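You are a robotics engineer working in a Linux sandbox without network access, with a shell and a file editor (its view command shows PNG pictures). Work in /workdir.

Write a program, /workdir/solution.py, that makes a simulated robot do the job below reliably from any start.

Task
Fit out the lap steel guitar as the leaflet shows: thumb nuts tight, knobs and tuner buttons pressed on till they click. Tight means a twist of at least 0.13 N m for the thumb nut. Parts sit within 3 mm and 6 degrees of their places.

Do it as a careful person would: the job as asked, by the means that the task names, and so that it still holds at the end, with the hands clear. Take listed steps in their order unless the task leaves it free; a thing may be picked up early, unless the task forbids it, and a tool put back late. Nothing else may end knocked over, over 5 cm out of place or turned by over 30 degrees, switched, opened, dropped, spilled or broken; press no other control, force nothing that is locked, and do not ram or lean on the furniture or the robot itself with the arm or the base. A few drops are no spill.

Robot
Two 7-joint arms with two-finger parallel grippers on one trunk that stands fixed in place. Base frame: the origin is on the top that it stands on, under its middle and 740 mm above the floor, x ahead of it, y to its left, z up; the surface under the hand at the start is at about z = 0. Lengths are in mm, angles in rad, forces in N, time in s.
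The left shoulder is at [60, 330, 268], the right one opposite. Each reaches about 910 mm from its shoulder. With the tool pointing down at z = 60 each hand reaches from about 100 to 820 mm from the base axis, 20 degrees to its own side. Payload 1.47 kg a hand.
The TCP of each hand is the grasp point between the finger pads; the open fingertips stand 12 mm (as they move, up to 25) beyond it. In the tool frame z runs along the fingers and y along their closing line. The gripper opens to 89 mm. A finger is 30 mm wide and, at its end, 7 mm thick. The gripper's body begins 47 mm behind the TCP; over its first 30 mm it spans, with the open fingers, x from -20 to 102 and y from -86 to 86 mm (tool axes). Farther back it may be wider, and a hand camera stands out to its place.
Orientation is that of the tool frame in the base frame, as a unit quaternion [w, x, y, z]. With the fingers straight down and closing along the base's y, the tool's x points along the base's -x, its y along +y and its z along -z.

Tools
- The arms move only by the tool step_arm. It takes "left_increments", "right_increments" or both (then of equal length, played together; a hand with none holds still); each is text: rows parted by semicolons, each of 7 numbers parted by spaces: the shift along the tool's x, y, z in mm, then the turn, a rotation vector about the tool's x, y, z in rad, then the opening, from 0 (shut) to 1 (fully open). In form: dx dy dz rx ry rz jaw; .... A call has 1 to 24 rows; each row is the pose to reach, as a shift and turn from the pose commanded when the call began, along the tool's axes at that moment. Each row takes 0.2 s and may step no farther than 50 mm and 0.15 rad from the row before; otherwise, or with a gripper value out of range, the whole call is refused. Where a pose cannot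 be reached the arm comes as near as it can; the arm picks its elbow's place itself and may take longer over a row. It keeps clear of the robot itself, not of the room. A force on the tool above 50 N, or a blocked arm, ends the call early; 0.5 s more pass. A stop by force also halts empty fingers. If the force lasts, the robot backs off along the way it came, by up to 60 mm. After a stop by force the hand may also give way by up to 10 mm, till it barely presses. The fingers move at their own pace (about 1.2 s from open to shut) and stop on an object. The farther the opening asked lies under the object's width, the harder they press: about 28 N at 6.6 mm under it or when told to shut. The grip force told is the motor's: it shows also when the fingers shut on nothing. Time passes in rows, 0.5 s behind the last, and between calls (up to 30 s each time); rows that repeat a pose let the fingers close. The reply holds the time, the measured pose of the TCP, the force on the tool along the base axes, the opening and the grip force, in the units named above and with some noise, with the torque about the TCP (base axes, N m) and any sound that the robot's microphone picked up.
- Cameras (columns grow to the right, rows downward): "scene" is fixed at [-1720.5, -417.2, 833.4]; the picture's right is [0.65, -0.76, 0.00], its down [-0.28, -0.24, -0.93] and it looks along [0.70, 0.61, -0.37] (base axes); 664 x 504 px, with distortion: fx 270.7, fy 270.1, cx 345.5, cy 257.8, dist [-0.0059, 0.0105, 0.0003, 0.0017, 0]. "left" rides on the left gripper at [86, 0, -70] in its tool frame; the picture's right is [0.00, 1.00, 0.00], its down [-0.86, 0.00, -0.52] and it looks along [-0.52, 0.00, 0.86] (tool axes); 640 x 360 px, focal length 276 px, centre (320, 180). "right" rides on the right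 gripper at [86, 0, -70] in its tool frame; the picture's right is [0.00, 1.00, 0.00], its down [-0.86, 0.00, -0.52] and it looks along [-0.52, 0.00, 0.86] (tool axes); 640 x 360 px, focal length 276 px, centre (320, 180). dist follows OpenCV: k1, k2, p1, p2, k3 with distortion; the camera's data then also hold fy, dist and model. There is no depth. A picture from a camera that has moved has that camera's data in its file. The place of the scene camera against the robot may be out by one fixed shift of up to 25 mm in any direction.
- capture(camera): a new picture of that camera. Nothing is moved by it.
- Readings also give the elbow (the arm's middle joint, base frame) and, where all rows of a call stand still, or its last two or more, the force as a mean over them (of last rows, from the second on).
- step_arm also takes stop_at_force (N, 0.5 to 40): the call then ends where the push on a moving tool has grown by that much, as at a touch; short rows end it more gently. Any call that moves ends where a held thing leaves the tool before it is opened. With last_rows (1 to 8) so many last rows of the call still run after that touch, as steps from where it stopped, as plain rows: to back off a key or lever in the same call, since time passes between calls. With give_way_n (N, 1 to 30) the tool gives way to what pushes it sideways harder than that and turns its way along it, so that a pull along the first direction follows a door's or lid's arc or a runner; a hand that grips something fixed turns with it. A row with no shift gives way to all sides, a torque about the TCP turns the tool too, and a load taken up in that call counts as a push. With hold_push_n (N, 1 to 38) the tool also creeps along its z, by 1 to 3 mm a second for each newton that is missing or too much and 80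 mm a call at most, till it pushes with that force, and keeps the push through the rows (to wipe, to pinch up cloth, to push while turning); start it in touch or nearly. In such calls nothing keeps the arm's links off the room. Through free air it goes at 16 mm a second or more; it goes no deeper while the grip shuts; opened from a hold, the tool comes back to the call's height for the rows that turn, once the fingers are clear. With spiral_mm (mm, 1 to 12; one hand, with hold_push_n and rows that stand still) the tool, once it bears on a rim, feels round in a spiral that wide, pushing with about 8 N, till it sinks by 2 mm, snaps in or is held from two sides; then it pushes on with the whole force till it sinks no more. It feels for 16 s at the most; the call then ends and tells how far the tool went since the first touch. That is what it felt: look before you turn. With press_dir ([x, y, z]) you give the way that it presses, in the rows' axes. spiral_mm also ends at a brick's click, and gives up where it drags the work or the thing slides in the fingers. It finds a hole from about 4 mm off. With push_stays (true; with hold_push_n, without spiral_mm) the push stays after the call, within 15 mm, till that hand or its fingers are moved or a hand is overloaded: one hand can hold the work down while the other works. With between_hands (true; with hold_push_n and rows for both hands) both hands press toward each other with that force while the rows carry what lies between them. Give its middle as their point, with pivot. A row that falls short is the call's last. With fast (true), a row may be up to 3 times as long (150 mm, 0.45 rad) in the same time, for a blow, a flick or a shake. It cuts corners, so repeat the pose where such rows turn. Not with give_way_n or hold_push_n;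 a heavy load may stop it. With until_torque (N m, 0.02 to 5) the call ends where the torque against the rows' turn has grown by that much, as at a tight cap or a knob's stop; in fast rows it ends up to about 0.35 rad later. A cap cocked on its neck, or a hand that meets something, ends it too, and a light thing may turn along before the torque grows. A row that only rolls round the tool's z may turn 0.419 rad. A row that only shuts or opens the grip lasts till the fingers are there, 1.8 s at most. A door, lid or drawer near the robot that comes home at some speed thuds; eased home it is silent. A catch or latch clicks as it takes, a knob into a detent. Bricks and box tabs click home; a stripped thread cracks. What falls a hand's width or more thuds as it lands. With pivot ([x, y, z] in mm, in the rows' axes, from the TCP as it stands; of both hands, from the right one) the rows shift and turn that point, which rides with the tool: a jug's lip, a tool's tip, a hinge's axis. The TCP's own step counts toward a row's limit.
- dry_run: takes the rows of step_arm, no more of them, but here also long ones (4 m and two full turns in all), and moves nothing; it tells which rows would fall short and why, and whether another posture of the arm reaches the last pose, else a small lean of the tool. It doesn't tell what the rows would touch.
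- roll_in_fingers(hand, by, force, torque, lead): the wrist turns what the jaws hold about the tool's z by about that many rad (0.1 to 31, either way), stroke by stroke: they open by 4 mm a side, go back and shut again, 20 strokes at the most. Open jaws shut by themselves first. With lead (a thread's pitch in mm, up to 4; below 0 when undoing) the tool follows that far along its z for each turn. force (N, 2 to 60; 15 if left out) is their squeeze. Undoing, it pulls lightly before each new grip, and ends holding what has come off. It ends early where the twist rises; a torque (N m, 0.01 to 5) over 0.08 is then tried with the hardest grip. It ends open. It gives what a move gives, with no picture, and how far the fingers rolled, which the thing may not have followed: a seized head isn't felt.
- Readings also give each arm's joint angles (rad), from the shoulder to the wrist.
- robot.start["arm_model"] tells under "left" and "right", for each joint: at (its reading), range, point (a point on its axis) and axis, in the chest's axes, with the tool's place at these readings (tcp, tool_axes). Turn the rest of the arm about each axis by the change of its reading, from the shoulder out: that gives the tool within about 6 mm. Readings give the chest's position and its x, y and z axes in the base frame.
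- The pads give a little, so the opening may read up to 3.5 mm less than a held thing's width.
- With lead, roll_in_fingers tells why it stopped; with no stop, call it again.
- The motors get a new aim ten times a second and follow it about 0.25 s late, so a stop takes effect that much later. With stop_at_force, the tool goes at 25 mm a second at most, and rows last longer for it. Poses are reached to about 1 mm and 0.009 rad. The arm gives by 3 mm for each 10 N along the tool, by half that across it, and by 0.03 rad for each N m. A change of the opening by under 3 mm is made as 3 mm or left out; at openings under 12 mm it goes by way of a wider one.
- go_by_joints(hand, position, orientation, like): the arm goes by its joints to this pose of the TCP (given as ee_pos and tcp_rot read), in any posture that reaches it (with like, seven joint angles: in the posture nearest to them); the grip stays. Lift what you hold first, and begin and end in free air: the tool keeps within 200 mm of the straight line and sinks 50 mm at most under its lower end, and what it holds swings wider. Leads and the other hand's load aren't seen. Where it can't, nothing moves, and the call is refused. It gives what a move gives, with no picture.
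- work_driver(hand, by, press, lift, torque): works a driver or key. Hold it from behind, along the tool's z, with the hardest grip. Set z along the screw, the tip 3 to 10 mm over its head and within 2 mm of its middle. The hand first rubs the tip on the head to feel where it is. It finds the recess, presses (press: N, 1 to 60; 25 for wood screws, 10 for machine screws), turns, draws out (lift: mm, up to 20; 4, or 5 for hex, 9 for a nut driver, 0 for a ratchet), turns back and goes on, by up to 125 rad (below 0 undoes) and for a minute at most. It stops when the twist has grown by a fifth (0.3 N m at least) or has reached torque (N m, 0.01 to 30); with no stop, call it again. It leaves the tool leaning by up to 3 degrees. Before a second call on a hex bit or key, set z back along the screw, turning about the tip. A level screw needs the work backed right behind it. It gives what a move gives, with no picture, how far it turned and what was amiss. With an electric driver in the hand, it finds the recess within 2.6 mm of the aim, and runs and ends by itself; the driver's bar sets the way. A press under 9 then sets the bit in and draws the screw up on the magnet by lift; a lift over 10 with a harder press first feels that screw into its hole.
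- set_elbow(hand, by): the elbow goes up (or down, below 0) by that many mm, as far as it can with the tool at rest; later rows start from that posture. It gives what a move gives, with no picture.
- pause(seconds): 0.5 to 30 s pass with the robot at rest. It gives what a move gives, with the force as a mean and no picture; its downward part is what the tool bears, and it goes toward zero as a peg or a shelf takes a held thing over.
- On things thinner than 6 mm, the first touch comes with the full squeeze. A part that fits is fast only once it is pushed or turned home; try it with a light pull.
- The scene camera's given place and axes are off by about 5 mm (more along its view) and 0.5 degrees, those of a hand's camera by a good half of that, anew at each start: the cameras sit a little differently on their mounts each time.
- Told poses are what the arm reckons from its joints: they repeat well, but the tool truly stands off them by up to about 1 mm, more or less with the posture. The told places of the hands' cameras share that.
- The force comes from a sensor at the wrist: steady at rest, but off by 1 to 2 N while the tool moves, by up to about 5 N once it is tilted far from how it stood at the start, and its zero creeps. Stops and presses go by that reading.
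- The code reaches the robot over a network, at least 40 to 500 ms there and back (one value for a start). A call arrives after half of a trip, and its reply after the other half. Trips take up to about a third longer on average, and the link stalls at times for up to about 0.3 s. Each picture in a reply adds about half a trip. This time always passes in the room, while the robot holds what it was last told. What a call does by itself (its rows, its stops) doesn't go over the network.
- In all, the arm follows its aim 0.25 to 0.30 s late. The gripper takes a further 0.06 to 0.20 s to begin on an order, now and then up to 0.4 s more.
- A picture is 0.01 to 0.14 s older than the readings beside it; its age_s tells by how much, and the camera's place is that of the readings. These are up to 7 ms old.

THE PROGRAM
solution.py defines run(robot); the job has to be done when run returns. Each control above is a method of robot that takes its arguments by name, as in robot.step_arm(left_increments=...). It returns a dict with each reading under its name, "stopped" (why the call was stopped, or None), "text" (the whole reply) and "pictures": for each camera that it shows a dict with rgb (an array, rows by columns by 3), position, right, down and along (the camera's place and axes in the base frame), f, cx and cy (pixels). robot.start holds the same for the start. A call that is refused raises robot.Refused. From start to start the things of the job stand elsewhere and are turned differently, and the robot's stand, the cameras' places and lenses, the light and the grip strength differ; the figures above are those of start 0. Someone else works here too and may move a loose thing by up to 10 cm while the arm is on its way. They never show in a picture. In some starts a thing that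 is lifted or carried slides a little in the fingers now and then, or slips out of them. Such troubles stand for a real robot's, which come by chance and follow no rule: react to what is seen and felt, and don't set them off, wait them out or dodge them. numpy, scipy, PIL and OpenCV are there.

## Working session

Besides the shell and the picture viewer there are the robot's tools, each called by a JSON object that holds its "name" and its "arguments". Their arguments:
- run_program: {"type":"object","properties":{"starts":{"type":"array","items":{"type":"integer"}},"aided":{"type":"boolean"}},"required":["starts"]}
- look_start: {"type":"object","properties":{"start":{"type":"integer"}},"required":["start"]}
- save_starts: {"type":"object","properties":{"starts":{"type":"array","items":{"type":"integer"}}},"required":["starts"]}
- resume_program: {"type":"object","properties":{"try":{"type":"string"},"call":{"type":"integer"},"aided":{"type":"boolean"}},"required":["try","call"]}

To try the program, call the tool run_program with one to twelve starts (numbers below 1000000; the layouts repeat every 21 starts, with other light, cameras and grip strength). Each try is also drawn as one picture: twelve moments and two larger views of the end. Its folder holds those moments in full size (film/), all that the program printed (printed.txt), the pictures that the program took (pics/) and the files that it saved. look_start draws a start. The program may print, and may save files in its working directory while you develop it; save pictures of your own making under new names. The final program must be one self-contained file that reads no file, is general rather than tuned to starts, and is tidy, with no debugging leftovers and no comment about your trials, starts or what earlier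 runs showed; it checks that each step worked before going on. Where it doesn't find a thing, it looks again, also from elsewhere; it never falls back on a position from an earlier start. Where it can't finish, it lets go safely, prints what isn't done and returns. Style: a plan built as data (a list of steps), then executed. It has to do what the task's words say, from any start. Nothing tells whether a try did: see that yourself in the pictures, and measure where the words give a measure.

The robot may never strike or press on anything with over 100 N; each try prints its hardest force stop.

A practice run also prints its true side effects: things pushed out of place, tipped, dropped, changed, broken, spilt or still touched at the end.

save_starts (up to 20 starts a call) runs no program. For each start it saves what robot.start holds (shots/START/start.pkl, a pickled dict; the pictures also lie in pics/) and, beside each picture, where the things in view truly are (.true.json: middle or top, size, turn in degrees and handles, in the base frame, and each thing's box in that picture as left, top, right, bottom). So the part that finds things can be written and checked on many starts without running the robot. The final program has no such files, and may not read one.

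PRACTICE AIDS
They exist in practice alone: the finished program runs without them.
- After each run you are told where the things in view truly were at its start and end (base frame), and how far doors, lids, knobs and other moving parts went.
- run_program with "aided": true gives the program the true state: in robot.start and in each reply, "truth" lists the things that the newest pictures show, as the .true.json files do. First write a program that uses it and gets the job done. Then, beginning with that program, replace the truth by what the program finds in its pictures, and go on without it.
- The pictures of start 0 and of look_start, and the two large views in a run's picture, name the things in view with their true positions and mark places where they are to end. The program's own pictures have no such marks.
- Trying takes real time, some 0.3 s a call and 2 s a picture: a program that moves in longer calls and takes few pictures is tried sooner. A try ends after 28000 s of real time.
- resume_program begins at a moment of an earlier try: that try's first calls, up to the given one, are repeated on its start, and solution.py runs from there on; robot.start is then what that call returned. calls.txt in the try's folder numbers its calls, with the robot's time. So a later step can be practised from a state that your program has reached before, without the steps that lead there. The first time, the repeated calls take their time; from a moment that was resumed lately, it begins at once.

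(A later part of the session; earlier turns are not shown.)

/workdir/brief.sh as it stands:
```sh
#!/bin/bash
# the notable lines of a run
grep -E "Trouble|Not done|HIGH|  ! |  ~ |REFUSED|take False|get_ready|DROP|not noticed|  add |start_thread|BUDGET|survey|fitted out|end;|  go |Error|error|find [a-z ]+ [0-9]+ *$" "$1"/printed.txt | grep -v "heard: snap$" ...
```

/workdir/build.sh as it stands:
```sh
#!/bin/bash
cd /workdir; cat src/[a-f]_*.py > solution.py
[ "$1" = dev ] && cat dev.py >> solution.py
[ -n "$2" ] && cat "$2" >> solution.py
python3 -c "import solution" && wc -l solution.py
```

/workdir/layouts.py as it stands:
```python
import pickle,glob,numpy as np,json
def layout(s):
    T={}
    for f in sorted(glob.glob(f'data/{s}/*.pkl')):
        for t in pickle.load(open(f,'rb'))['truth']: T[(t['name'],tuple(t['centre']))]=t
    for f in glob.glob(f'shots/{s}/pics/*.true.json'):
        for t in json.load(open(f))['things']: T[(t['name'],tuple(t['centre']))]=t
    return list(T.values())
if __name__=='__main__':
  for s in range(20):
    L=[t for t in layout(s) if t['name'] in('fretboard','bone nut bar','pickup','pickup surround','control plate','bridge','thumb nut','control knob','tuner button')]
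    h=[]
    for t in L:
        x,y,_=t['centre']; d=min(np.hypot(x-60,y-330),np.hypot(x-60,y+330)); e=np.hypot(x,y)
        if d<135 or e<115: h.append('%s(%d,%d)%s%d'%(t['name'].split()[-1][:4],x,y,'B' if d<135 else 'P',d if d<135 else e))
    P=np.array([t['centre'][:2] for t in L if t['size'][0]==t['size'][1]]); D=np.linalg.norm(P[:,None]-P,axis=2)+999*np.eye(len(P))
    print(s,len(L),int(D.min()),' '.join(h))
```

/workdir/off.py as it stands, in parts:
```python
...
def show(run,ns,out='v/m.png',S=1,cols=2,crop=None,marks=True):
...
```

```bash
cd /workdir && (timeout 550 python3 t_plan.py > v/p.txt & timeout 550 python3 t_right.py 1 2 > v/r.txt; wait); cut -c1-260 v/p.txt; cut -c1-230 v/r.txt
```

```text
0 11s fret:l1 | bar:l8 L10 end o0 | pick:r0 | plat:r9 o-31 | surr:r1 | brid:r9 L10 end o0 | nut:r14 L15 ->(300,-375) | nut:r0 | nut:r14 L15 ->(325,-375) | nut:r0 | knob:r0 | knob:r1 | butt:l0 | butt:l1 | butt:l7 | butt:l14 L15 ->(150,100) | butt:l0 | butt:l21 
1 11s fret:l1 | bar:l0 | pick:r1 | plat:r5 o10 | surr:r1 | brid:r8 L20 o6 | nut:r0 | nut:r14 L15 ->(225,-150) | nut:r0 | knob:r0 | knob:r1 | butt:l7 | butt:l14 L15 ->(150,100) | butt:l1 | butt:l14 L15 ->(175,100) | butt:l1 | butt:l14 L15 ->(150,100) | butt:l0 
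2 13s fret:l1 | bar:l8 L10 end o0 | pick:r0 | plat:r9 o-31 | surr:r1 | brid:r7 L20 o-6 | nut:r7 | nut:r20 L35 ->(300,-375) | nut:r0 | knob:r0 | knob:r1 | butt:l12 | butt:l14 L15 ->(175,100) | butt:l1 | butt:l14 L15 ->(175,100) | butt:l1 | butt:l14 L15 ->(150,1
3 23s fret:l17 L30 o6 | bar:l0 | pick:r1 | plat:l7 o-10 | surr:r4 o8 | brid:r11 L20 o2 n | nut:r4 | nut:r50 L35 ->(300,-325) | nut:r0 | knob:r22 L35 n ->(175,-25) | knob:r0 | knob:r19 L35 ->(175,-75) | knob:r1 | butt:l14 L15 ->(150,100) | butt:l0 | butt:l15 L2
4 14s fret:l1 | bar:l0 | pick:r0 | plat:r12 o-10 | surr:r1 | brid:r7 L20 o-6 | nut:r3 | nut:r15 L25 ->(300,-375) | nut:r0 | knob:r0 | knob:l14 L15 ->(175,-50) | knob:r1 | butt:l0 | butt:l14 L15 ->(175,100) | butt:l1 | butt:l15 L25 ->(175,100) | butt:l1 | butt:
5 12s fret:l1 | bar:l0 | pick:r1 | plat:r11 o31 | surr:r1 | brid:r7 L20 o6 | nut:r4 | nut:r14 L15 ->(225,-150) | nut:r0 | knob:r0 | knob:r1 | butt:l0 | butt:l7 | butt:l14 L15 ->(175,100) | butt:l1 | butt:l14 L15 ->(150,100) | butt:l0 | butt:l15 L25 ->(175,100)
6 12s fret:l1 | bar:l1 | pick:r1 | plat:r3 o10 | surr:r1 | brid:r10 L10 end o0 | nut:r14 L15 ->(225,-150) | nut:r0 | nut:r14 L15 ->(225,-150) | nut:r0 | knob:r0 | knob:r1 | butt:l4 | butt:l14 L15 ->(175,100) | butt:l1 | butt:l14 L15 ->(175,100) | butt:l1 | but
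7 23s fret:l5 | bar:l51 L30 end o0 | pick:r1 | plat:r12 o-20 | surr:r6 L10 o-6 | brid:r38 L30 o10 ->(225,-50) | brid:r0 | nut:r15 L25 ->(225,-75) | nut:r0 | nut:r15 L25 ->(225,-75) | nut:r0 | knob:r0 | knob:r1 | butt:l2 | butt:l15 L25 ->(125,100) | butt:l1 | b
8 17s fret:r1 | bar:l0 | pick:r1 | plat:r9 o-20 | surr:r9 L20 o-6 | brid:r7 L20 o6 | nut:r0 | nut:r15 L25 ->(250,-175) | nut:r0 | knob:r0 | knob:r5 | butt:l0 | butt:l1 | butt:l14 L15 ->(200,125) | butt:l0 | butt:l14 L15 ->(200,125) | butt:l0 | butt:r14 L15 ->(
9 19s fret:l5 | bar:l14 L30 end o0 | pick:r1 | plat:r12 o10 | surr:r8 L10 o11 | brid:r13 L20 o-2 | nut:r15 L25 ->(200,-125) | nut:r0 | nut:r21 L35 n ->(200,-125) | nut:r0 | knob:r0 | knob:r14 L15 ->(150,0) | knob:r2 | butt:l0 | butt:l1 | butt:l14 L15 ->(125,10
10 23s fret:r1 | bar:l4 o-17 | pick:r1 | plat:r21 L20 o-14 | surr:r17 L10 o-14 n | brid:r7 L20 o6 | nut:r0 | nut:r15 L25 ->(250,-175) | nut:r0 | knob:r0 | knob:r14 L15 ->(250,-175) | knob:r1 | butt:l1 | butt:l14 L15 ->(200,125) | butt:l1 | butt:l15 L25 ->(200,
11 13s fret:l1 | bar:l8 L10 end o0 | pick:r1 | plat:r7 o-20 | surr:r17 L10 o20 n | brid:r7 L20 o-6 | nut:r4 | nut:r14 L15 ->(225,-125) | nut:r0 | knob:r0 | knob:r1 | butt:l0 | butt:l1 | butt:l7 | butt:l14 L15 ->(150,100) | butt:l0 | butt:l19 L25 ->(150,100) | 
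12 18s fret:r1 | bar:l0 | pick:r1 | plat:r23 L20 o-25 | surr:r9 L20 o-6 | brid:r7 L20 o6 | nut:r0 | nut:r15 L25 ->(250,-175) | nut:r0 | knob:r0 | knob:r14 L15 ->(250,-175) | knob:r1 | butt:l0 | butt:l8 | butt:l14 L15 ->(200,125) | butt:l0 | butt:l15 L25 ->(200
13 12s fret:r1 | bar:l0 | pick:r1 | plat:r8 o-20 | surr:r15 L20 o-6 | brid:r4 L10 o6 | nut:r15 L25 ->(250,-150) | nut:r0 | nut:r19 L35 n ->(250,-150) | nut:r0 | knob:r0 | knob:r7 | butt:l0 | butt:l5 | butt:l7 | butt:l14 L15 ->(200,125) | butt:l0 | butt:l15 L25
14 19s fret:r1 | bar:l2 o-5 | pick:r1 | plat:r19 L20 o-4 | surr:r8 L10 o-6 n | brid:r8 L10 o6 | nut:r4 | nut:r26 L25 ->(250,-175) | nut:r0 | knob:r0 | knob:r14 L15 ->(250,-175) | knob:r1 | butt:l0 | butt:l1 | butt:l14 L15 ->(200,125) | butt:l0 | butt:r14 L15 -
15 19s fret:l1 | bar:l1 | pick:r1 | plat:r3 o-10 | surr:r5 | brid:r8 L10 end o0 | nut:r15 L25 ->(300,-375) | nut:r0 | nut:r15 L25 ->(300,-375) | nut:r0 | knob:r0 | knob:r12 | butt:l2 | butt:l3 | butt:l14 L15 ->(175,100) | butt:l1 | butt:l15 L25 ->(175,100) | b
16 25s fret:r1 | bar:l2 o-5 | pick:r0 | plat:r17 L20 o-4 | surr:r9 L20 o-6 | brid:r7 L10 o6 n | nut:r15 L25 ->(250,-175) | nut:r0 | nut:r24 L35 ->(250,-175) | nut:r0 | knob:r0 | knob:r1 | butt:l0 | butt:l3 | butt:l14 L15 ->(200,125) | butt:l0 | butt:l16 L35 ->
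17 20s fret:r1 | bar:l8 L10 end o0 | pick:r1 | plat:r12 L10 o-14 | surr:r9 L20 o-6 | brid:r4 L10 o6 | nut:r15 L25 ->(250,-125) | nut:r0 | nut:r15 L25 ->(250,-125) | nut:r0 | knob:r0 | knob:r5 | butt:l0 | butt:l1 | butt:l1 | butt:l15 L25 ->(200,125) | butt:l0 |
18 29s fret:l5 | bar:l13 L30 end o0 | pick:r1 | plat:r17 L20 o-4 | surr:r15 L10 o20 n | brid:r33 L30 o14 | nut:r1 | nut:r15 L25 ->(200,-125) | nut:r0 | knob:r0 | knob:l16 L35 ->(200,-125) | knob:r1 | butt:l7 | butt:l14 L15 ->(125,100) | butt:l1 | butt:l14 L15 
19 12s fret:r1 | bar:l0 | pick:r1 | plat:r24 L20 o-4 | surr:r15 L30 o2 | brid:r1 | nut:r14 L15 ->(275,-225) | nut:r0 | nut:r31 L35 ->(275,-225) | nut:r0 | knob:r14 L15 ->(275,-200) | knob:r0 | knob:r14 L15 ->(275,-200) | knob:r0 | butt:l0 | butt:l0 | butt:l2 |
9 2s tuner button roll 90 at [154. 277.   8.] gap 30: | l119 L35 r2 ->(225,9,8.0 t89 L35) | l55 L24 r1 ->(200,-23,10.7 t9 L54) | l0 L0 r0 SEAT
10 1s tuner button roll 180 at [111. 224.  19.] gap 30: | l102 L35 r2 ->(184,100,20.3 t90 L54) | l57 L35 r1 ->(200,125,9.3 t0 L54) | l0 L0 r0 SEAT
9 1s thumb nut roll 90 at [ 184. -296.    9.] gap 30: | r102 L35 r2 ->(200,-132,8.8 t90 L35) | r56 L35 r1 ->(200,-125,14.3 t0 L54) | r0 L0 r0 SEAT
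15 2s thumb nut roll 180 at [ 284. -332.   14.] gap 13: | r110 L52 r2 ->(225,-93,12.8 t92 L36) | r58 L35 r1 ->(225,-99,14.0 t1 L54) | r0 L0 r0 SEAT
5 1s control knob roll 90 at [265.  -4.  11.] gap 30: | l98 L0 r2 ->(275,-8,11.5 t90 L0) | l56 L35 r1 ->(275,0,10.3 t0 L54) | r0 L0 r0 SEAT
10 1s control knob roll 180 at [ 335. -153.   58.] gap 30: | r102 L35 r2 ->(250,-141,16.8 t90 L54) | r57 L34 r1 ->(250,-150,10.3 t0 L54) | r0 L0 r0 SEAT
8 1s pickup roll 90 at [ 350. -284.   51.] gap 30: | r111 L0 r2 ->(264,-100,11.0 t90 L0) | r69 L35 r1 ->(250,-75,3.3 t0 L54) | r1 L0 r0 SEAT
0 1s pickup roll 180 at [ 313. -130.   69.] gap 30: | r115 L35 r2 ->(250,-10,17.3 t90 L54) | r71 L35 r1 ->(250,-24,3.3 t0 L54) | r1 L0 r0 SEAT
10 0s bone nut bar roll 90 at [322. 108.   4.] gap 4: | r76 L51 r1 ->(175,100,0.1 t1 L35) | l0 L0 r0 SEAT
16 1s bone nut bar roll 180 at [214. -35.  23.] gap 30: | r115 L35 r2 ->(208,41,24.3 t90 L54) | l69 L35 r1 ->(200,100,5.3 t0 L54) | l0 L0 r0 SEAT
16 1s bridge roll 90 at [ 305. -396.   53.] gap 30: | r111 L0 r2 ->(258,-150,13.0 t90 L0) | r71 L35 r1 ->(275,-75,11.3 t0 L54) | r0 L0 r0 SEAT
17 0s bridge roll 160 at [ 306. -386.   56.] gap 30: | r113 L35 r2 ->(250,-92,14.6 t70 L55) | r68 L25 r1 ->(250,-100,11.5 t0 L45) | r1 L0 r0 SEAT
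13 0s pickup surround roll 12 at [ 302. -308.   44.] gap 30: | r66 L0 r1 ->(250,-100,4.4 t12 L0) | r1 L0 r0 SEAT
12 0s control plate roll 15 at [ 330. -315.   44.] gap 26: | r67 L0 r1 ->(249,-124,3.6 t15 L0) | r1 L0 r0 SEAT
1 1s pickup surround roll 180 at [ 232. -169.    9.] gap 10: | l158 L0 r3 ->**NOSPOT
13 2s control plate roll 180 at [ 224. -162.    4.] gap 5: | l169 L0 r3 ->**NOSPOT
10 1s tuner button roll 90 at [214. 163.   8.] gap 30: | l100 L0 r2 ->(209,125,8.0 t90 L0) | l56 L35 r1 ->(200,125,9.3 t0 L55) | l0 L0 r0 SEAT
0 1s tuner button roll 180 at [201. 329.  19.] gap 30: | l102 L35 r2 ->(250,40,20.3 t90 L54) | l56 L35 r1 ->(250,49,9.3 t0 L54) | l0 L0 r0 SEAT
17 1s thumb nut roll 90 at [ 333. -356.   49.] gap 25: | r56 L35 r1 ->(275,-125,14.3 t0 L54) | r0 L0 r0 SEAT
17 1s thumb nut roll 180 at [ 173. -333.   14.] gap 30: | r106 L35 r2 ->(250,-118,19.3 t90 L54) | r56 L35 r1 ->(250,-125,14.3 t0 L54) | r0 L0 r0 SEAT
6 1s control knob roll 90 at [222. -20.  11.] gap 30: | l59 L24 r1 ->(250,-23,11.1 t10 L54) | r0 L0 r0 SEAT
1 1s control knob roll 180 at [253. -49.  18.] gap 30: | r102 L35 r2 ->(250,-41,16.8 t90 L54) | r56 L35 r1 ->(250,-50,10.3 t0 L54) | r0 L0 r0 SEAT
4 0s pickup roll 90 at [ 306. -265.   51.] gap 30: | r71 L35 r1 ->(150,100,3.3 t0 L54) | r0 L0 r0 SEAT
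11 1s pickup roll 180 at [ 347. -181.   69.] gap 30: | r115 L35 r2 ->(250,35,17.3 t90 L54) | l71 L35 r1 ->(250,49,3.3 t0 L54) | r1 L0 r0 SEAT
6 1s bone nut bar roll 90 at [213. 165.   4.] gap 12: | r115 L0 r2 ->(166,66,4.0 t89 L0) | r68 L24 r1 ->(151,75,6.1 t9 L54) | l0 L0 r0 SEAT
18 1s bone nut bar roll 180 at [335. 227.  63.] gap 30: | l115 L35 r2 ->(200,-13,24.3 t90 L54) | r70 L35 r1 ->(150,0,5.3 t0 L54) | l1 L0 r0 SEAT
16 0s bridge roll 90 at [ 308. -396.   53.] gap 30: | r69 L35 r1 ->(275,-75,11.3 t0 L54) | r0 L0 r0 SEAT
2 1s bridge roll 160 at [ 321. -302.   56.] gap 30: | r113 L35 r2 ->(244,-44,14.6 t70 L55) | r70 L25 r1 ->(223,-75,10.5 t8 L35) | r1 L0 r0 SEAT
13 0s pickup surround roll 12 at [ 304. -297.   44.] gap 30: | r67 L0 r1 ->(250,-100,4.4 t12 L0) | r1 L0 r0 SEAT
18 0s control plate roll 15 at [ 286. -230.   44.] gap 30: | r66 L0 r1 ->(200,-75,3.6 t15 L0) | r1 L0 r0 SEAT
0 1s pickup surround roll 180 at [ 319. -205.   49.] gap 30: | r158 L0 r3 ->**NOSPOT
0 1s control plate roll 180 at [ 292. -152.   44.] gap 30: | r157 L0 r3 ->**NOSPOT
```

```bash
cd /workdir && ./build.sh dev && cp -r src src_bak3
```

```text
1958 solution.py
```

{"name": "run_program", "arguments": {"starts": [18,7], "aided": true}}

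```text
start 18: the program ran to its end; ended at 1467 s after 789 calls; force stops 0; side effects: none; picture: runs/029_start18/film.png
truly, at the start (base frame, mm): fretboard middle [210.0, 185.0, 15.0], turned -90.0 degrees; pickup middle [193.0, -92.0, 15.0], turned 9.0 degrees; pickup surround middle [193.0, -212.0, 5.0], turned 1.0 degrees; control plate middle [112.0, -214.0, 14.0], turned -102.0 degrees; bridge middle [188.0, -365.0, 9.0], turned -7.0 degrees; leaflet middle [522.0, -5.0, 133.0], turned -90.0 degrees; lap steel body middle [322.0, 5.0, 30.0], turned -90.0 degrees; tin of wax middle [280.0, -520.0, 16.0], turned -90.0 degrees
truly, at the end (base frame, mm): fretboard middle [322.0, 38.0, 43.0], turned -90.0 degrees; bone nut bar middle [322.0, 250.0, 44.0], turned -90.0 degrees; pickup middle [322.0, -268.0, 41.0], turned -90.0 degrees; pickup surround middle [321.0, -268.0, 45.0], turned -89.0 degrees; control plate middle [386.0, -242.0, 42.0], turned -90.0 degrees; bridge middle [323.0, -332.0, 48.0], turned 90.0 degrees; thumb nut middle [352.0, -332.0, 59.0], turned -142.0 degrees; thumb nut middle [292.0, -332.0, 59.0], turned -174.0 degrees; control knob middle [386.0, -272.0, 54.0], turned -101.0 degrees; control knob middle [386.0, -212.0, 54.0], turned -155.0 degrees; tuner button middle [294.0, 290.0, 59.0], turned 15.0 degrees; tuner button middle [294.0, 326.0, 59.0], turned -82.0 degrees; tuner button middle [350.0, 290.0, 59.0], turned -92.0 degrees; tuner button middle [294.0, 362.0, 59.0], turned -72.0 degrees; tuner button middle [350.0, 362.0, 59.0], turned -28.0 degrees; tuner button middle [350.0, 326.0, 59.0], turned -95.0 degrees
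57.5]   in_place True fit 0.75 share 0.71 col 0.95 d [0.03 0.5  0.18] 0.7deg err[-0.2 -0.   0.3] tilt 0 
[777 1457.5]   in_place False fit 0.00 share 0.00 col 0.00 d [0. 0. 0.] 0.0deg err[ 0.8 -0.1 -0.2] tilt 0 
[777 1457.5]   in_place True fit 0.68 share 0.97 col 0.93 d [-0.4   0.07 -0.18] 0.4deg err[ 0.8 -0.1 -0.2] tilt 0 
[777 1457.5]   in_place False fit 0.00 share 0.00 col 0.00 d [0. 0. 0.] 0.0deg err[ 0.8 -0.  -0.2] tilt 0 
[777 1457.5]   in_place True fit 0.72 share 0.96 col 0.93 d [-0.53  0.12 -0.04] 0.6deg err[ 0.8 -0.  -0.2] tilt 0 
[777 1457.5]   in_place False fit 0.00 share 0.00 col 0.00 d [0. 0. 0.] 0.0deg err[ 0.7  0.  -0.2] tilt 0 
[777 1457.5]   in_place True fit 0.73 share 0.99 col 0.85 d [-0.34 -0.09 -0.39] 0.6deg err[ 0.7  0.  -0.2] tilt 0 
[777 1457.5]   in_place False fit 0.00 share 0.00 col 0.00 d [0. 0. 0.] 0.0deg err[ 0.7  0.  -0.2] tilt 0 
[777 1457.5]   in_place True fit 0.75 share 0.96 col 0.78 d [-0.23 -0.1  -0.2 ] 0.5deg err[ 0.7  0.  -0.2] tilt 0 
[777 1457.5]   in_place False fit 0.00 share 0.00 col 0.00 d [0. 0. 0.] 0.0deg  
[777 1457.5]   in_place False fit 0.00 share 0.00 col 0.00 d [0. 0. 0.] 0.0deg  
[781 1463.9]     see body fit 0.84 share 1.24 d [-0.19  0.16 -0.15] [-0.01 -0.   -0.  ] 
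[781 1463.9]   follow_body (322.1 5.0 -0.3 y0.1 t0.0)  
[781 1463.9]   in_place True fit 0.77 share 0.96 col 0.86 d [0.18 0.02 0.58] 0.4deg err[-0.3  0.  -0.8] tilt 0 
[781 1463.9]   in_place False fit 0.00 share 0.00 col 0.00 d [0. 0. 0.] 0.0deg err[-0.3  0.  -0.8] tilt 0 
[781 1463.9]   in_place False fit 0.00 share 0.00 col 0.00 d [0. 0. 0.] 0.0deg err[-0.3  0.  -0.8] tilt 0 
[781 1463.9]   in_place True fit 0.82 share 0.96 col 0.85 d [0.56 0.03 0.99] 0.5deg err[-0.3  0.  -0.8] tilt 0 
[781 1463.9]   in_place True fit 0.76 share 0.80 col 0.83 d [-0.26 -0.35  0.06] 0.5deg err[-0.3  0.  -0.8] tilt 0 
[781 1463.9]   in_place False fit 0.00 share 0.00 col 0.00 d [0. 0. 0.] 0.0deg err[-0.3 -0.1  0.4] tilt 0 
[781 1463.9]   in_place False fit 0.00 share 0.00 col 0.00 d [0. 0. 0.] 0.0deg err[-0.3 -0.1  0.4] tilt 0 
[781 1463.9]   in_place True fit 0.80 share 0.94 col 0.96 d [ 0.38  0.31 -0.66] 0.8deg err[-0.3 -0.1  0.4] tilt 0 
[781 1463.9]   in_place True fit 0.83 share 0.93 col 0.94 d [ 0.12 -0.03  0.02] 0.3deg err[-0.3 -0.1 -0.8] tilt 0 
[781 1463.9]   in_place True fit 0.83 share 0.94 col 0.87 d [-0.01 -0.   -0.09] 0.2deg err[-0.3 -0.1 -0.8] tilt 0 
[781 1463.9]   review left: [] 
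The guitar is fitted out.
[782 1466.8] end; real 1221 s

start 7: the program ran to its end; ended at 1600 s after 868 calls; force stops 0; side effects: none; picture: runs/029_start7/film.png
truly, at the start (base frame, mm): fretboard middle [210.0, 185.0, 15.0], turned -90.0 degrees; pickup middle [198.0, -71.0, 15.0], turned 5.0 degrees; pickup surround middle [171.0, -185.0, 5.0], turned 4.0 degrees; control plate middle [72.0, -141.0, 14.0], turned -80.0 degrees; leaflet middle [528.0, 37.0, 133.0], turned -92.0 degrees; lap steel body middle [322.0, 5.0, 30.0], turned -90.0 degrees; tin of wax middle [280.0, -520.0, 16.0], turned -90.0 degrees
truly, at the end (base frame, mm): fretboard middle [322.0, 38.0, 43.0], turned -90.0 degrees; bone nut bar middle [322.0, 250.0, 44.0], turned -90.0 degrees; pickup middle [322.0, -268.0, 41.0], turned -90.0 degrees; pickup surround middle [322.0, -268.0, 45.0], turned -90.0 degrees; control plate middle [386.0, -242.0, 42.0], turned -90.0 degrees; bridge middle [323.0, -332.0, 48.0], turned -90.0 degrees; thumb nut middle [292.0, -332.0, 59.0], turned 169.0 degrees; thumb nut middle [352.0, -332.0, 59.0], turned -168.0 degrees; control knob middle [386.0, -272.0, 54.0], turned -133.0 degrees; control knob middle [386.0, -212.0, 54.0], turned -141.0 degrees; tuner button middle [294.0, 362.0, 59.0], turned 34.0 degrees; tuner button middle [294.0, 326.0, 59.0], turned -101.0 degrees; tuner button middle [294.0, 290.0, 59.0], turned -58.0 degrees; tuner button middle [350.0, 326.0, 59.0], turned -77.0 degrees; tuner button middle [350.0, 290.0, 59.0], turned -116.0 degrees; tuner button middle [350.0, 362.0, 59.0], turned -56.0 degrees
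1.0]   in_place False fit 0.00 share 0.00 col 0.00 d [0. 0. 0.] 0.0deg err[-1.6 -1.1  0.2] tilt 0 
[862 1591.0]   in_place True fit 0.70 share 0.72 col 0.99 d [0.09 0.56 0.46] 0.8deg err[-1.6 -1.1  0.2] tilt 0 
[862 1591.0]   in_place False fit 0.00 share 0.00 col 0.00 d [0. 0. 0.] 0.0deg err[-0.6 -1.  -0.3] tilt 0 
[862 1591.0]   in_place True fit 0.67 share 0.96 col 0.97 d [-0.17 -0.09  0.09] 0.2deg err[-0.6 -1.  -0.3] tilt 0 
[862 1591.0]   in_place False fit 0.00 share 0.00 col 0.00 d [0. 0. 0.] 0.0deg err[-0.6 -1.1 -0.3] tilt 0 
[862 1591.0]   in_place True fit 0.66 share 0.96 col 0.97 d [-0.32  0.04  0.19] 0.6deg err[-0.6 -1.1 -0.3] tilt 0 
[862 1591.0]   in_place True fit 0.65 share 0.32 col 0.77 d [ 0.05  0.14 -0.16] 0.1deg err[-0.4 -1.1 -0.3] tilt 0 
[862 1591.0]   in_place False fit 0.00 share 0.00 col 0.00 d [0. 0. 0.] 0.0deg err[-0.5 -1.1 -0.3] tilt 0 
[862 1591.0]   in_place True fit 0.77 share 0.96 col 0.94 d [-0.31 -0.1   0.12] 0.3deg err[-0.5 -1.1 -0.3] tilt 0 
[862 1591.0]   in_place False fit 0.00 share 0.00 col 0.00 d [0. 0. 0.] 0.0deg  
[862 1591.0]   in_place False fit 0.00 share 0.00 col 0.00 d [0. 0. 0.] 0.0deg  
[866 1597.8]     see body fit 0.79 share 1.20 d [-0.3   1.25 -0.29] [-0.01  0.   -0.02] 
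[866 1597.8]   follow_body (321.3 5.2 -0.5 y-0.1 t0.0)  
[866 1597.8]   in_place True fit 0.70 share 0.96 col 0.87 d [ 0.15 -0.06  0.79] 0.5deg err[ 0.   0.1 -1. ] tilt 0 
[866 1597.8]   in_place False fit 0.00 share 0.00 col 0.00 d [0. 0. 0.] 0.0deg err[-0.   0.1 -1. ] tilt 0 
[866 1597.8]   in_place False fit 0.00 share 0.00 col 0.00 d [0. 0. 0.] 0.0deg err[-0.   0.1 -1. ] tilt 0 
[866 1597.8]   in_place True fit 0.84 share 0.96 col 0.92 d [0.51 0.1  1.09] 0.2deg err[-0.   0.1 -1. ] tilt 0 
[866 1597.8]   in_place True fit 0.73 share 0.94 col 0.84 d [-0.04 -0.61 -0.16] 0.5deg err[-0.1  0.1 -1. ] tilt 0 
[866 1597.8]   in_place False fit 0.00 share 0.00 col 0.00 d [0. 0. 0.] 0.0deg err[ 0.   0.2 -1. ] tilt 0 
[866 1597.8]   in_place False fit 0.00 share 0.00 col 0.00 d [0. 0. 0.] 0.0deg err[ 0.   0.2 -1. ] tilt 0 
[866 1597.8]   in_place True fit 0.79 share 0.94 col 0.95 d [0.04 0.24 0.29] 0.8deg err[ 0.   0.2 -1. ] tilt 0 
[866 1597.8]   in_place True fit 0.81 share 0.93 col 0.98 d [ 0.05 -0.21 -0.61] 0.5deg err[-0.   0.2 -1. ] tilt 0 
[866 1597.8]   in_place True fit 0.82 share 0.94 col 0.99 d [ 0.15 -0.41 -0.51] 0.3deg err[-0.1  0.2 -1. ] tilt 0 
[866 1597.8]   review left: [] 
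The guitar is fitted out.
[867 1600.0] end; real 1354 s
```

```bash
cd /workdir; for s in 18 7; do echo "== $s"; ./brief.sh runs/029_start$s 200; done
```

```text
== 18
[ 34   47.9]   survey body (321.8 5.1 -0.0 y-0.0 t0.0) err[-0.2  0.1 -0. ] tilt 0 mounts [array([-4.18,  0.88,  5.92]), array([-2.15,  1.96, -2.98])] (cpu 19.0)
[132  200.1]   ~ dry_run right hand would fall short: row 8, 9 (row 8: the arm would meet the robot's body; short by 9.0 mm and 0.0 rad; no clear posture reaches the last pose from here; it does with 
[132  200.1]   get_ready False  shunned 1 
[143  216.6]   go right (200.1 -66.3 108.3 y90.1 t150.4) wanted [ 1.21  0.01  0.    2.39 -0.19  1.23 -0.25] got [ 0.98  0.02  0.24  2.39 -0.19  1.24 -0.25] (199.6 -66.0 107.9 y90.0 t150.2) 
[169  252.2]     find thumb nut 1 
[169  252.2]   get_ready False  shunned 0 
[176  259.8]   add thumb nut (263.1 -411.3 0.0 y-8.9 t0.0) loose 
[179  268.9]     find thumb nut 1 
[179  268.9]   get_ready False  shunned 0 
[186  276.7]   add thumb nut (262.9 -411.1 0.0 y-9.3 t0.0) loose 
[189  286.8]     find thumb nut 1 
[189  286.8]   get_ready False  shunned 0 
[196  294.6]   add thumb nut (263.1 -411.2 0.0 y-9.4 t0.0) loose 
[199  304.6]     find thumb nut 1 
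[199  304.6]   get_ready False  shunned 0 
[206  312.3]   add thumb nut (263.0 -411.2 0.0 y-6.7 t0.0) loose 
[209  322.5]     find thumb nut 1 
[209  322.5]   get_ready False  shunned 0 
[216  330.4]   add thumb nut (263.0 -411.1 -0.0 y-11.6 t0.0) loose 
[219  340.9]     find thumb nut 1 
[219  340.9]   get_ready False  shunned 0 
[226  348.4]   add thumb nut (262.9 -411.2 0.0 y-11.0 t0.0) loose 
[229  357.9]     find thumb nut 1 
[229  357.9]   get_ready False  shunned 0 
[236  365.5]   add thumb nut (263.0 -411.2 0.0 y-9.9 t0.0) loose 
[244  382.1]   take False opening 34.1 
[246  383.7]     find thumb nut 1 
[246  383.7]   get_ready False  shunned 0 
[253  391.4]   add thumb nut (263.0 -411.2 0.0 y-23.8 t0.0) loose 
[256  401.3]     find thumb nut 1 
[256  401.3]   get_ready False  shunned 0 
Trouble with the thumb nut at (-30, -337) on the body: the thumb nut could not be got into a good grip.
[263  409.2]   add thumb nut (263.0 -411.2 0.0 y10.1 t0.0) loose 
[266  420.7]   get_ready False  shunned 1 
[281  441.7]   start_thread True bottom 56.3 F [ 0.6  1.1 -0.1] 
[287  511.2]   ~ roll_in_fingers fingers rolled: 18.85 | strokes: 7
[289  572.2]   ~ roll_in_fingers fingers rolled: 15.708 | strokes: 6
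[291  596.4]   ~ roll_in_fingers fingers rolled: 0.925 | strokes: 2 | stopped: the twist at the wrist rose to the torque asked for
[294  599.2]   get_ready False  shunned 1 
[327  645.8]   start_thread True bottom 56.5 F [ 3.2  2.5 -0.8] 
[333  716.7]   ~ roll_in_fingers fingers rolled: 19.199 | strokes: 7
[335  778.4]   ~ roll_in_fingers fingers rolled: 15.708 | strokes: 6
[337  802.2]   ~ roll_in_fingers fingers rolled: 1.065 | strokes: 2 | stopped: the twist at the wrist rose to the torque asked for
[378  854.4]   go right (203.8 -86.0 105.9 y74.9 t145.6) wanted [ 1.12  0.07  0.    2.35 -0.11  1.32 -0.12] got [ 0.89  0.07  0.24  2.35 -0.12  1.32 -0.12] (203.6 -85.3 105.6 y75.2 t145.7) 
[531 1056.8]   get_ready False  shunned 1 
[564 1107.2]   ~ step_arm heard: snap | stopped in row 9 (left hand): the force on the tool changed by as much as was asked; the commanded pose now lies on the row's line, as far along as the tool got
[568 1111.2]   get_ready False  shunned 1 
Trouble with the tuner button at (-28, 285) on the body: there is no clear way for the hand.
[637 1204.4] REFUSED go_by_joints it found no way there; nothing moved
[638 1213.1]   ~ step_arm left hand out of reach, approached as far as the arm can: row 9 (row 9: the arm would meet the robot's body; short by 6.0 mm and 0.017 rad)
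[638 1213.1]   ! go a pose was out of reach
[641 1217.7] REFUSED go_by_joints it found no way there; nothing moved
[642 1222.5] REFUSED go_by_joints it found no way there; nothing moved
[642 1224.6]   go left (37.5 233.2 128.6 y-60.0 t165.0) wanted [ 1.24 -1.37  0.3   3.12  0.35  1.65  0.19] got [ 1.58 -1.33 -0.08  3.13  0.05  1.57  0.51] (37.2 232.4 129.3 y-60.4 t164.9) 
[643 1224.6]   add tuner button (28.5 247.0 0.0 y0.5 t0.0) loose 
[650 1239.8]     find tuner button 1 
[651 1241.9]   take False opening 24.7 
[657 1249.0] REFUSED go_by_joints it found no way there; nothing moved
[658 1257.6]   ~ step_arm left hand out of reach, approached as far as the arm can: row 9 (row 9: the arm would meet the robot's body; short by 7.0 mm and 0.017 rad)
[658 1257.6]   ! go a pose was out of reach
[661 1262.3] REFUSED go_by_joints it found no way there; nothing moved
[662 1267.1] REFUSED go_by_joints it found no way there; nothing moved
[662 1269.4]   go left (36.8 233.0 128.6 y-60.0 t165.0) wanted [ 1.24 -1.37  0.3   3.12  0.35  1.64  0.2 ] got [ 1.58 -1.33 -0.07  3.13  0.06  1.56  0.52] (36.0 232.9 128.6 y-60.1 t164.9) 
[663 1269.4]   add tuner button (-31.4 282.1 0.0 y-1.0 t0.0) loose 
Trouble with the tuner button at (-28, 285) on the body: there is no clear way for the hand.
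[675 1289.8]   ~ step_arm left hand out of reach, approached as far as the arm can: row 2 (row 2: the arm would meet the robot's body; short by 5.0 mm and 0.0 rad)
[686 1307.4]   add tuner button (-36.0 280.2 -0.0 y0.2 t0.0) loose 
[692 1325.3]   ~ dry_run left hand would fall short: row 8, 9, 10 (row 8: the arm would meet the robot's body; short by 7.0 mm and 0.0 rad; no clear posture reaches the last pose from here)
[692 1325.3]   get_ready False  shunned 3 
[693 1326.7]   get_ready False  shunned 4 (cpu 1.6)
[693 1326.7]   get_ready False  shunned 5 (cpu 1.7)
[701 1342.1]   ~ dry_run left hand would fall short: row 8 (row 8: the arm would meet the robot's body; short by 12.0 mm and 0.0 rad; no clear posture reaches the last pose from here)
[701 1342.1]   get_ready False  shunned 6 
[709 1354.0]   ~ dry_run left hand would fall short: row 10 (row 10: the arm would meet the robot's body; short by 10.0 mm and 0.0 rad; no clear posture reaches the last pose from here)
[709 1354.0]   get_ready False  shunned 7 
[710 1355.5]   get_ready False  shunned 8 (cpu 1.8)
[710 1355.5]   get_ready False  shunned 9 (cpu 1.8)
[725 1381.5] REFUSED go_by_joints it found no way there; nothing moved
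[725 1383.3]   ~ step_arm left hand out of reach, approached as far as the arm can: row 5 (row 5: the arm would meet the robot's body; short by 9.0 mm and 0.035 rad)
[725 1383.3]   ! go a pose was out of reach
Trouble with the tuner button at (-28, 285) on the body: a pose was out of reach.
[745 1410.4]   add tuner button (125.2 98.8 -0.0 y74.9 t0.0) loose 
The guitar is fitted out.
[782 1466.8] end; real 1221 s
== 7
[ 51   84.6]     find tuner button 16 
[ 51   84.6]   survey body (321.8 4.9 -0.0 y-0.1 t0.0)  mounts [array([ 1.93, -0.68, -2.93]), array([1.05, 1.4 , 0.04])] (cpu 20.5)
[176  269.6]   lower gap 9.31 at (321.5 -332.0 40.2 y-0.1 t0.0) off [ 0.26 -0.44] F [-0.5  0.8  0.9]  <<<<< HIGH 
[221  333.2]   start_thread True bottom 55.7 F [ 0.  -0.2  0.5] 
[227  403.4]   ~ roll_in_fingers fingers rolled: 18.85 | strokes: 7
[229  464.4]   ~ roll_in_fingers fingers rolled: 15.708 | strokes: 6
[231  487.0]   ~ roll_in_fingers fingers rolled: 1.1 | strokes: 3 | stopped: the twist at the wrist rose to the torque asked for
[267  539.4]   start_thread True bottom 54.8 F [1.3 0.9 0.2] 
[273  609.0]   ~ roll_in_fingers fingers rolled: 19.199 | strokes: 7
[275  669.4]   ~ roll_in_fingers fingers rolled: 15.708 | strokes: 6
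[277  701.7]   ~ roll_in_fingers fingers rolled: 2.566 | strokes: 4 | stopped: the twist at the wrist rose to the torque asked for
[317  752.8]   take False opening 38.8 
[441  920.3]   get_ready False  shunned 1 
[449  934.6]   ~ step_arm left hand out of reach, approached as far as the arm can: row 1 (row 1: the arm would meet the robot's body; short by 7.0 mm and 0.0 rad)
[449  934.6]   ! take a pose was out of reach
Trouble with the tuner button at (28, 285) on the body: a pose was out of reach.
[450  935.5]   ~ step_arm left hand out of reach, approached as far as the arm can: row 1 (row 1: the arm would meet the robot's body; short by 17.0 mm and 0.0 rad)
[452  935.5] REFUSED go_by_joints it found no way there; nothing moved
[452  938.1]   go left (66.6 101.0 83.2 y30.1 t144.9) wanted [ 1.07 -0.62  0.    3.11  0.87  0.85  0.94] got [ 0.75 -0.65  0.37  3.09  1.06  1.01  0.82] (67.1 100.8 83.2 y30.1 t145.1) 
[468  961.5]   add tuner button (125.4 100.0 0.0 y-6.8 t0.0) loose 
[474  976.2]   get_ready False  shunned 2 
[502 1010.4]   get_ready False  shunned 1 
[509 1021.3]     find tuner button 1 
[510 1023.5]   take False opening 24.8 
[520 1036.0]   add tuner button (69.1 225.0 -0.0 y7.0 t0.0) loose 
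[525 1050.3]   ~ dry_run left hand would fall short: row 9, 10 (row 9: the arm would meet the robot's body; short by 11.0 mm and 0.0 rad; no clear posture reaches the last pose from here; it does with
[525 1050.3]   get_ready False  shunned 2 
[525 1050.3]   get_ready False  shunned 3 
[526 1053.1]   get_ready False  shunned 4 
[526 1053.1]   get_ready False  shunned 5 
Trouble with the tuner button at (-28, 357) on the body: there is no clear way for the hand.
[551 1090.8]   add tuner button (34.6 215.7 0.0 y-3.7 t0.0) loose 
[556 1103.5]   ~ dry_run left hand would fall short: row 9, 10 (row 9: the arm would meet the robot's body; short by 6.0 mm and 0.0 rad; no clear posture reaches the last pose from here; it does with 
[556 1103.5]   get_ready False  shunned 7 
[557 1105.3]   get_ready False  shunned 8 
[558 1107.3]   get_ready False  shunned 9 
Trouble with the tuner button at (-28, 357) on the body: there is no clear way for the hand.
[584 1143.8]   add tuner button (34.2 215.5 0.0 y5.7 t0.0) loose 
[632 1217.4]   get_ready False  shunned 1 
[637 1226.4]   ! take the fingers met something on the way down
Trouble with the tuner button at (-28, 321) on the body: the fingers met something on the way down.
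[645 1237.2]   add tuner button (33.9 215.1 -0.0 y5.7 t0.0) loose 
[648 1250.1]   get_ready False  shunned 2 
[652 1252.9]   ~ dry_run left hand would fall short: row 9, 10 (row 9: the arm would meet the robot's body; short by 10.0 mm and 0.0 rad; no clear posture reaches the last pose from here; it does with
[652 1252.9]   get_ready False  shunned 3 
[652 1252.9]   get_ready False  shunned 4 
Trouble with the tuner button at (-28, 321) on the body: there is no clear way for the hand.
[676 1289.5]   add tuner button (33.6 215.9 0.0 y-4.3 t0.0) loose 
[685 1313.0]   ! take the fingers met something on the way down
Trouble with the tuner button at (-28, 321) on the body: the fingers met something on the way down.
[694 1325.1]   add tuner button (33.5 216.0 0.0 y-0.4 t0.0) loose 
Trouble with the tuner button at (-28, 321) on the body: there is no clear way for the hand.
[719 1373.5]   add tuner button (33.3 216.0 0.0 y4.7 t0.0) loose 
[781 1468.7]   add tuner button (29.2 174.9 0.0 y-35.5 t0.0) loose 
[786 1483.2]   get_ready False  shunned 0 
Trouble with the tuner button at (-28, 285) on the body: there is no clear way for the hand.
[815 1520.7]   add tuner button (29.1 174.5 -0.0 y-8.6 t0.0) loose 
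The guitar is fitted out.
[867 1600.0] end; real 1354 s
```

```bash
cd /workdir && awk '{n=substr($0,2,3)+0} n>=625 && n<=750 || /^Trouble/' runs/029_start18/printed.txt | grep -vE "in_place|follow_body|see body|press \(" | sed -E 's/\(cpu [0-9.]+\)//; s/^\[ *([0-9]+) +([0-9]+)\.[0-9]\] +/\1 /; s/ ; .*//; s/-0\.0/0/g' | cut -c1-170
```

```text
Trouble with the thumb nut at (-30, -337) on the body: the thumb nut could not be got into a good grip.
Trouble with the tuner button at (-28, 285) on the body: there is no clear way for the hand.
629 lower gap 04 at (29.6 247.2 0 y0.0 t0.0) off [-0.2  0. ] F [ 0.1 -0.1  0.8] 
637 REFUSED go_by_joints it found no way there; nothing moved
638 ~ step_arm left hand out of reach, approached as far as the arm can: row 9 (row 9: the arm would meet the robot's body; short by 6.0 mm and 0.017 rad)
638 ! go a pose was out of reach
641 REFUSED go_by_joints it found no way there; nothing moved
642 REFUSED go_by_joints it found no way there; nothing moved
642 go left (37.5 233.2 128.6 y-60.0 t165.0) wanted [ 1.24 -1.37  0.3   3.12  0.35  1.65  0.19] got [ 1.58 -1.33 08  3.13  0.05  1.57  0.51] (37.2 232.4 129.3 y-60.4 t164
643 candidates tuner button 2 views: (28.4 246.9 0.4 y0.5 t0.7) ev0.80(f0.81 s1.95 c0.83) err[-0.5 -0.2 -0.1] tilt 0 
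643 add tuner button (28.5 247.0 0.0 y0.5 t0.0) loose 
643 choose left tuner button at (28.5 247.0 0.0 y0.5 t0.0) tool (9.3 235.6 30.1 y-149.5 t145.0) lean 35 w 16 open 25 RELAY 1 
646 find tuner button 1 (28.7 247.1 0.0 y0.5 t0.0) 0.82(f0.82 s0.92 c0.96) err[-0.3  0.1 -0.5] tilt 0
650 find tuner button 1 
651 take False opening 24.7 
657 REFUSED go_by_joints it found no way there; nothing moved
658 ~ step_arm left hand out of reach, approached as far as the arm can: row 9 (row 9: the arm would meet the robot's body; short by 7.0 mm and 0.017 rad)
658 ! go a pose was out of reach
661 REFUSED go_by_joints it found no way there; nothing moved
662 REFUSED go_by_joints it found no way there; nothing moved
662 go left (36.8 233.0 128.6 y-60.0 t165.0) wanted [ 1.24 -1.37  0.3   3.12  0.35  1.64  0.2 ] got [ 1.58 -1.33 07  3.13  0.06  1.56  0.52] (36.0 232.9 128.6 y-60.1 t164
663 candidates tuner button 2 views: (-31.7 281.2 0.6 y-1.0 t1.5) ev0.46(f0.64 s1.89 c0.85) err[-0.5 -0.6  0.1] tilt 0 
663 add tuner button (-31.4 282.1 0.0 y-1.0 t0.0) loose 
663 choose left tuner button at (-31.4 282.1 0.0 y-1.0 t0.0) tool (-40.6 276.9 30.7 y-151.0 t155.0) lean 25 w 16 open 32 RELAY 1 
666 find tuner button 1 (-31.7 282.3 0.0 y-1.0 t0.0) 0.81(f0.81 s0.93 c0.99) err[-0.7  0.3 -0.5] tilt 0
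670 find tuner button 1 (-31.6 281.4 0.0 y-1.0 t0.0) 0.84(f0.84 s0.90 c0.96) err[-0.6 -0.6 -0.5] tilt 0
672 take True opening 15.6 
673 see tuner button fit 0.71 share 0.65 d [-0.43 -0.16  0.21] [02  0.05  0.02] err[ 0.2 -0.1  0.3] tilt 0
Trouble with the tuner button at (-28, 285) on the body: there is no clear way for the hand.
674 see tuner button fit 0.71 share 0.66 d [-0.18 03  0.18] [ 0.01  0.01 01] err[-0.4  0.1  0. ] tilt 0
675 ~ step_arm left hand out of reach, approached as far as the arm can: row 2 (row 2: the arm would meet the robot's body; short by 5.0 mm and 0.0 rad)
686 candidates tuner button 3 views: (-36.2 280.3 0 y0.2 t1.1) ev0.97(f0.76 s2.72 c1.00) err[-0.1  0.2 -0.5] tilt 0 
686 add tuner button (-36.0 280.2 0 y0.2 t0.0) loose 
686 choose left tuner button at (-36.0 280.2 0 y0.2 t0.0) tool (-46.2 290.3 30.1 y135.2 t145.0) lean 35 w 16 open 25 RELAY 1 
690 find tuner button 1 (-36.5 281.0 0 y0.2 t0.0) 0.87(f0.87 s0.92 c1.00) err[-0.5  1.  -0.5] tilt 0
692 ~ dry_run left hand would fall short: row 8, 9, 10 (row 8: the arm would meet the robot's body; short by 7.0 mm and 0.0 rad; no clear posture reaches the last pose fr
692 get_ready False  shunned 3 
692 choose left tuner button at (-36.5 281.0 0 y0.2 t0.0) tool (-43.6 268.6 30.1 y-119.8 t145.0) lean 35 w 16 open 32 RELAY 1 
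693 get_ready False  shunned 4 
693 choose left tuner button at (-36.5 281.0 0 y0.2 t0.0) tool (-50.8 280.9 30.1 y-179.8 t145.0) lean 35 w 16 open 32 RELAY 1 
693 get_ready False  shunned 5 
693 choose left tuner button at (-36.5 281.0 0 y0.2 t0.0) tool (-36.4 270.4 30.7 y-89.8 t155.0) lean 25 w 16 open 25 RELAY 1 
699 find tuner button 1 (-36.0 280.5 0 y0.2 t0.0) 0.82(f0.82 s0.93 c0.91) err[-0.   0.5 -0.5] tilt 0
701 ~ dry_run left hand would fall short: row 8 (row 8: the arm would meet the robot's body; short by 12.0 mm and 0.0 rad; no clear posture reaches the last pose from her
701 get_ready False  shunned 6 
701 choose left tuner button at (-36.0 280.5 0 y0.2 t0.0) tool (-48.5 287.7 30.1 y150.2 t145.0) lean 35 w 16 open 25 RELAY 1 
707 find tuner button 1 (-36.1 280.3 0.0 y0.2 t0.0) 0.82(f0.82 s0.92 c1.00) err[-0.1  0.3 -0.5] tilt 0
709 ~ dry_run left hand would fall short: row 10 (row 10: the arm would meet the robot's body; short by 10.0 mm and 0.0 rad; no clear posture reaches the last pose from h
709 get_ready False  shunned 7 
709 choose left tuner button at (-36.1 280.3 0.0 y0.2 t0.0) tool (-43.5 272.8 30.7 y-134.8 t155.0) lean 25 w 16 open 32 RELAY 1 
710 get_ready False  shunned 8 
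710 choose left tuner button at (-36.1 280.3 0.0 y0.2 t0.0) tool (-49.9 276.5 30.1 y-164.8 t145.0) lean 35 w 16 open 32 RELAY 1 
710 get_ready False  shunned 9 
710 choose left tuner button at (-36.1 280.3 0.0 y0.2 t0.0) tool (-38.8 270.1 30.7 y-104.8 t155.0) lean 25 w 16 open 25 RELAY 1 
716 find tuner button 1 (-35.9 280.4 0.0 y0.2 t0.0) 0.80(f0.80 s0.93 c0.94) err[ 0.1  0.4 -0.5] tilt 0
720 find tuner button 1 (-35.7 280.1 0 y0.2 t0.0) 0.88(f0.88 s0.90 c1.00) err[ 0.3  0.1 -0.5] tilt 0
722 take True opening 15.6 
723 see tuner button fit 0.73 share 0.65 d [-0.24 -0.14  0.17] [01 -0.38  0.01] err[0.3 0.1 0.2] tilt 0
725 REFUSED go_by_joints it found no way there; nothing moved
725 ~ step_arm left hand out of reach, approached as far as the arm can: row 5 (row 5: the arm would meet the robot's body; short by 9.0 mm and 0.035 rad)
725 ! go a pose was out of reach
Trouble with the tuner button at (-28, 285) on the body: a pose was out of reach.
726 see tuner button fit 0.79 share 0.65 d [-0.55 01  0.65] [ 0.01  0.15 01] err[0.3 0.5 0. ] tilt 10
734 lower gap -0.53 at (125.0 100.0 0.0 y75.0 t0.0) off [ 0.13 -0.79] F [ 0.2 -0.1  0.8] 
745 candidates tuner button 3 views: (125.2 99.0 0.0 y74.9 t0.7) ev1.06(f0.76 s2.93 c0.93) err[ 0.2 -0.1 -0.5] tilt 0 
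745 add tuner button (125.2 98.8 0 y74.9 t0.0) loose 
745 choose left tuner button at (125.2 98.8 0 y74.9 t0.0) tool (125.2 98.8 33.0 y-75.1 t180.0) lean 0 w 16 open 32  
```

```bash
cd /workdir && python3 - <<'E'
from off import *
import glob
print(sorted(os.path.basename(f) for f in glob.glob('runs/029_start18/v1[67]*.pkl')+glob.glob('runs/029_start18/v6[345]*.pkl')))
show('029_start18',[169,179,650,651],S=0.8)
E
```

```text
['v160.pkl', 'v167.pkl', 'v169.pkl', 'v172.pkl', 'v174.pkl', 'v176.pkl', 'v179.pkl', 'v634.pkl', 'v643.pkl', 'v646.pkl', 'v650.pkl', 'v654.pkl']Traceback (most recent call last):
  File "<stdin>", line 4, in <module>
  File "/workdir/off.py", line 39, in show
    v=rv(run,n); b=v.b; im=cv2.resize(v.d['pic']['rgb'][:,:,::-1],None,fx=S,fy=S,interpolation=cv2.INTER_CUBIC); im=(255*(im/255)**.75).astype('u1')
  File "/workdir/off.py", line 28, in rv
    d=pickle.load(open(glob.glob(f'runs/{run}*/v{n:03d}.pkl')[0],'rb')); a=Stub(d['side']); a.opening=d['opening']; a.mount=d['mount']; a.camera_bias=d['bias']; a.table_colour=d['table']
                       ~~~~~~~~~~~~~~~~~~~~~~~~~~~~~~~~~~~~~~^^^
IndexError: list index out of range
```

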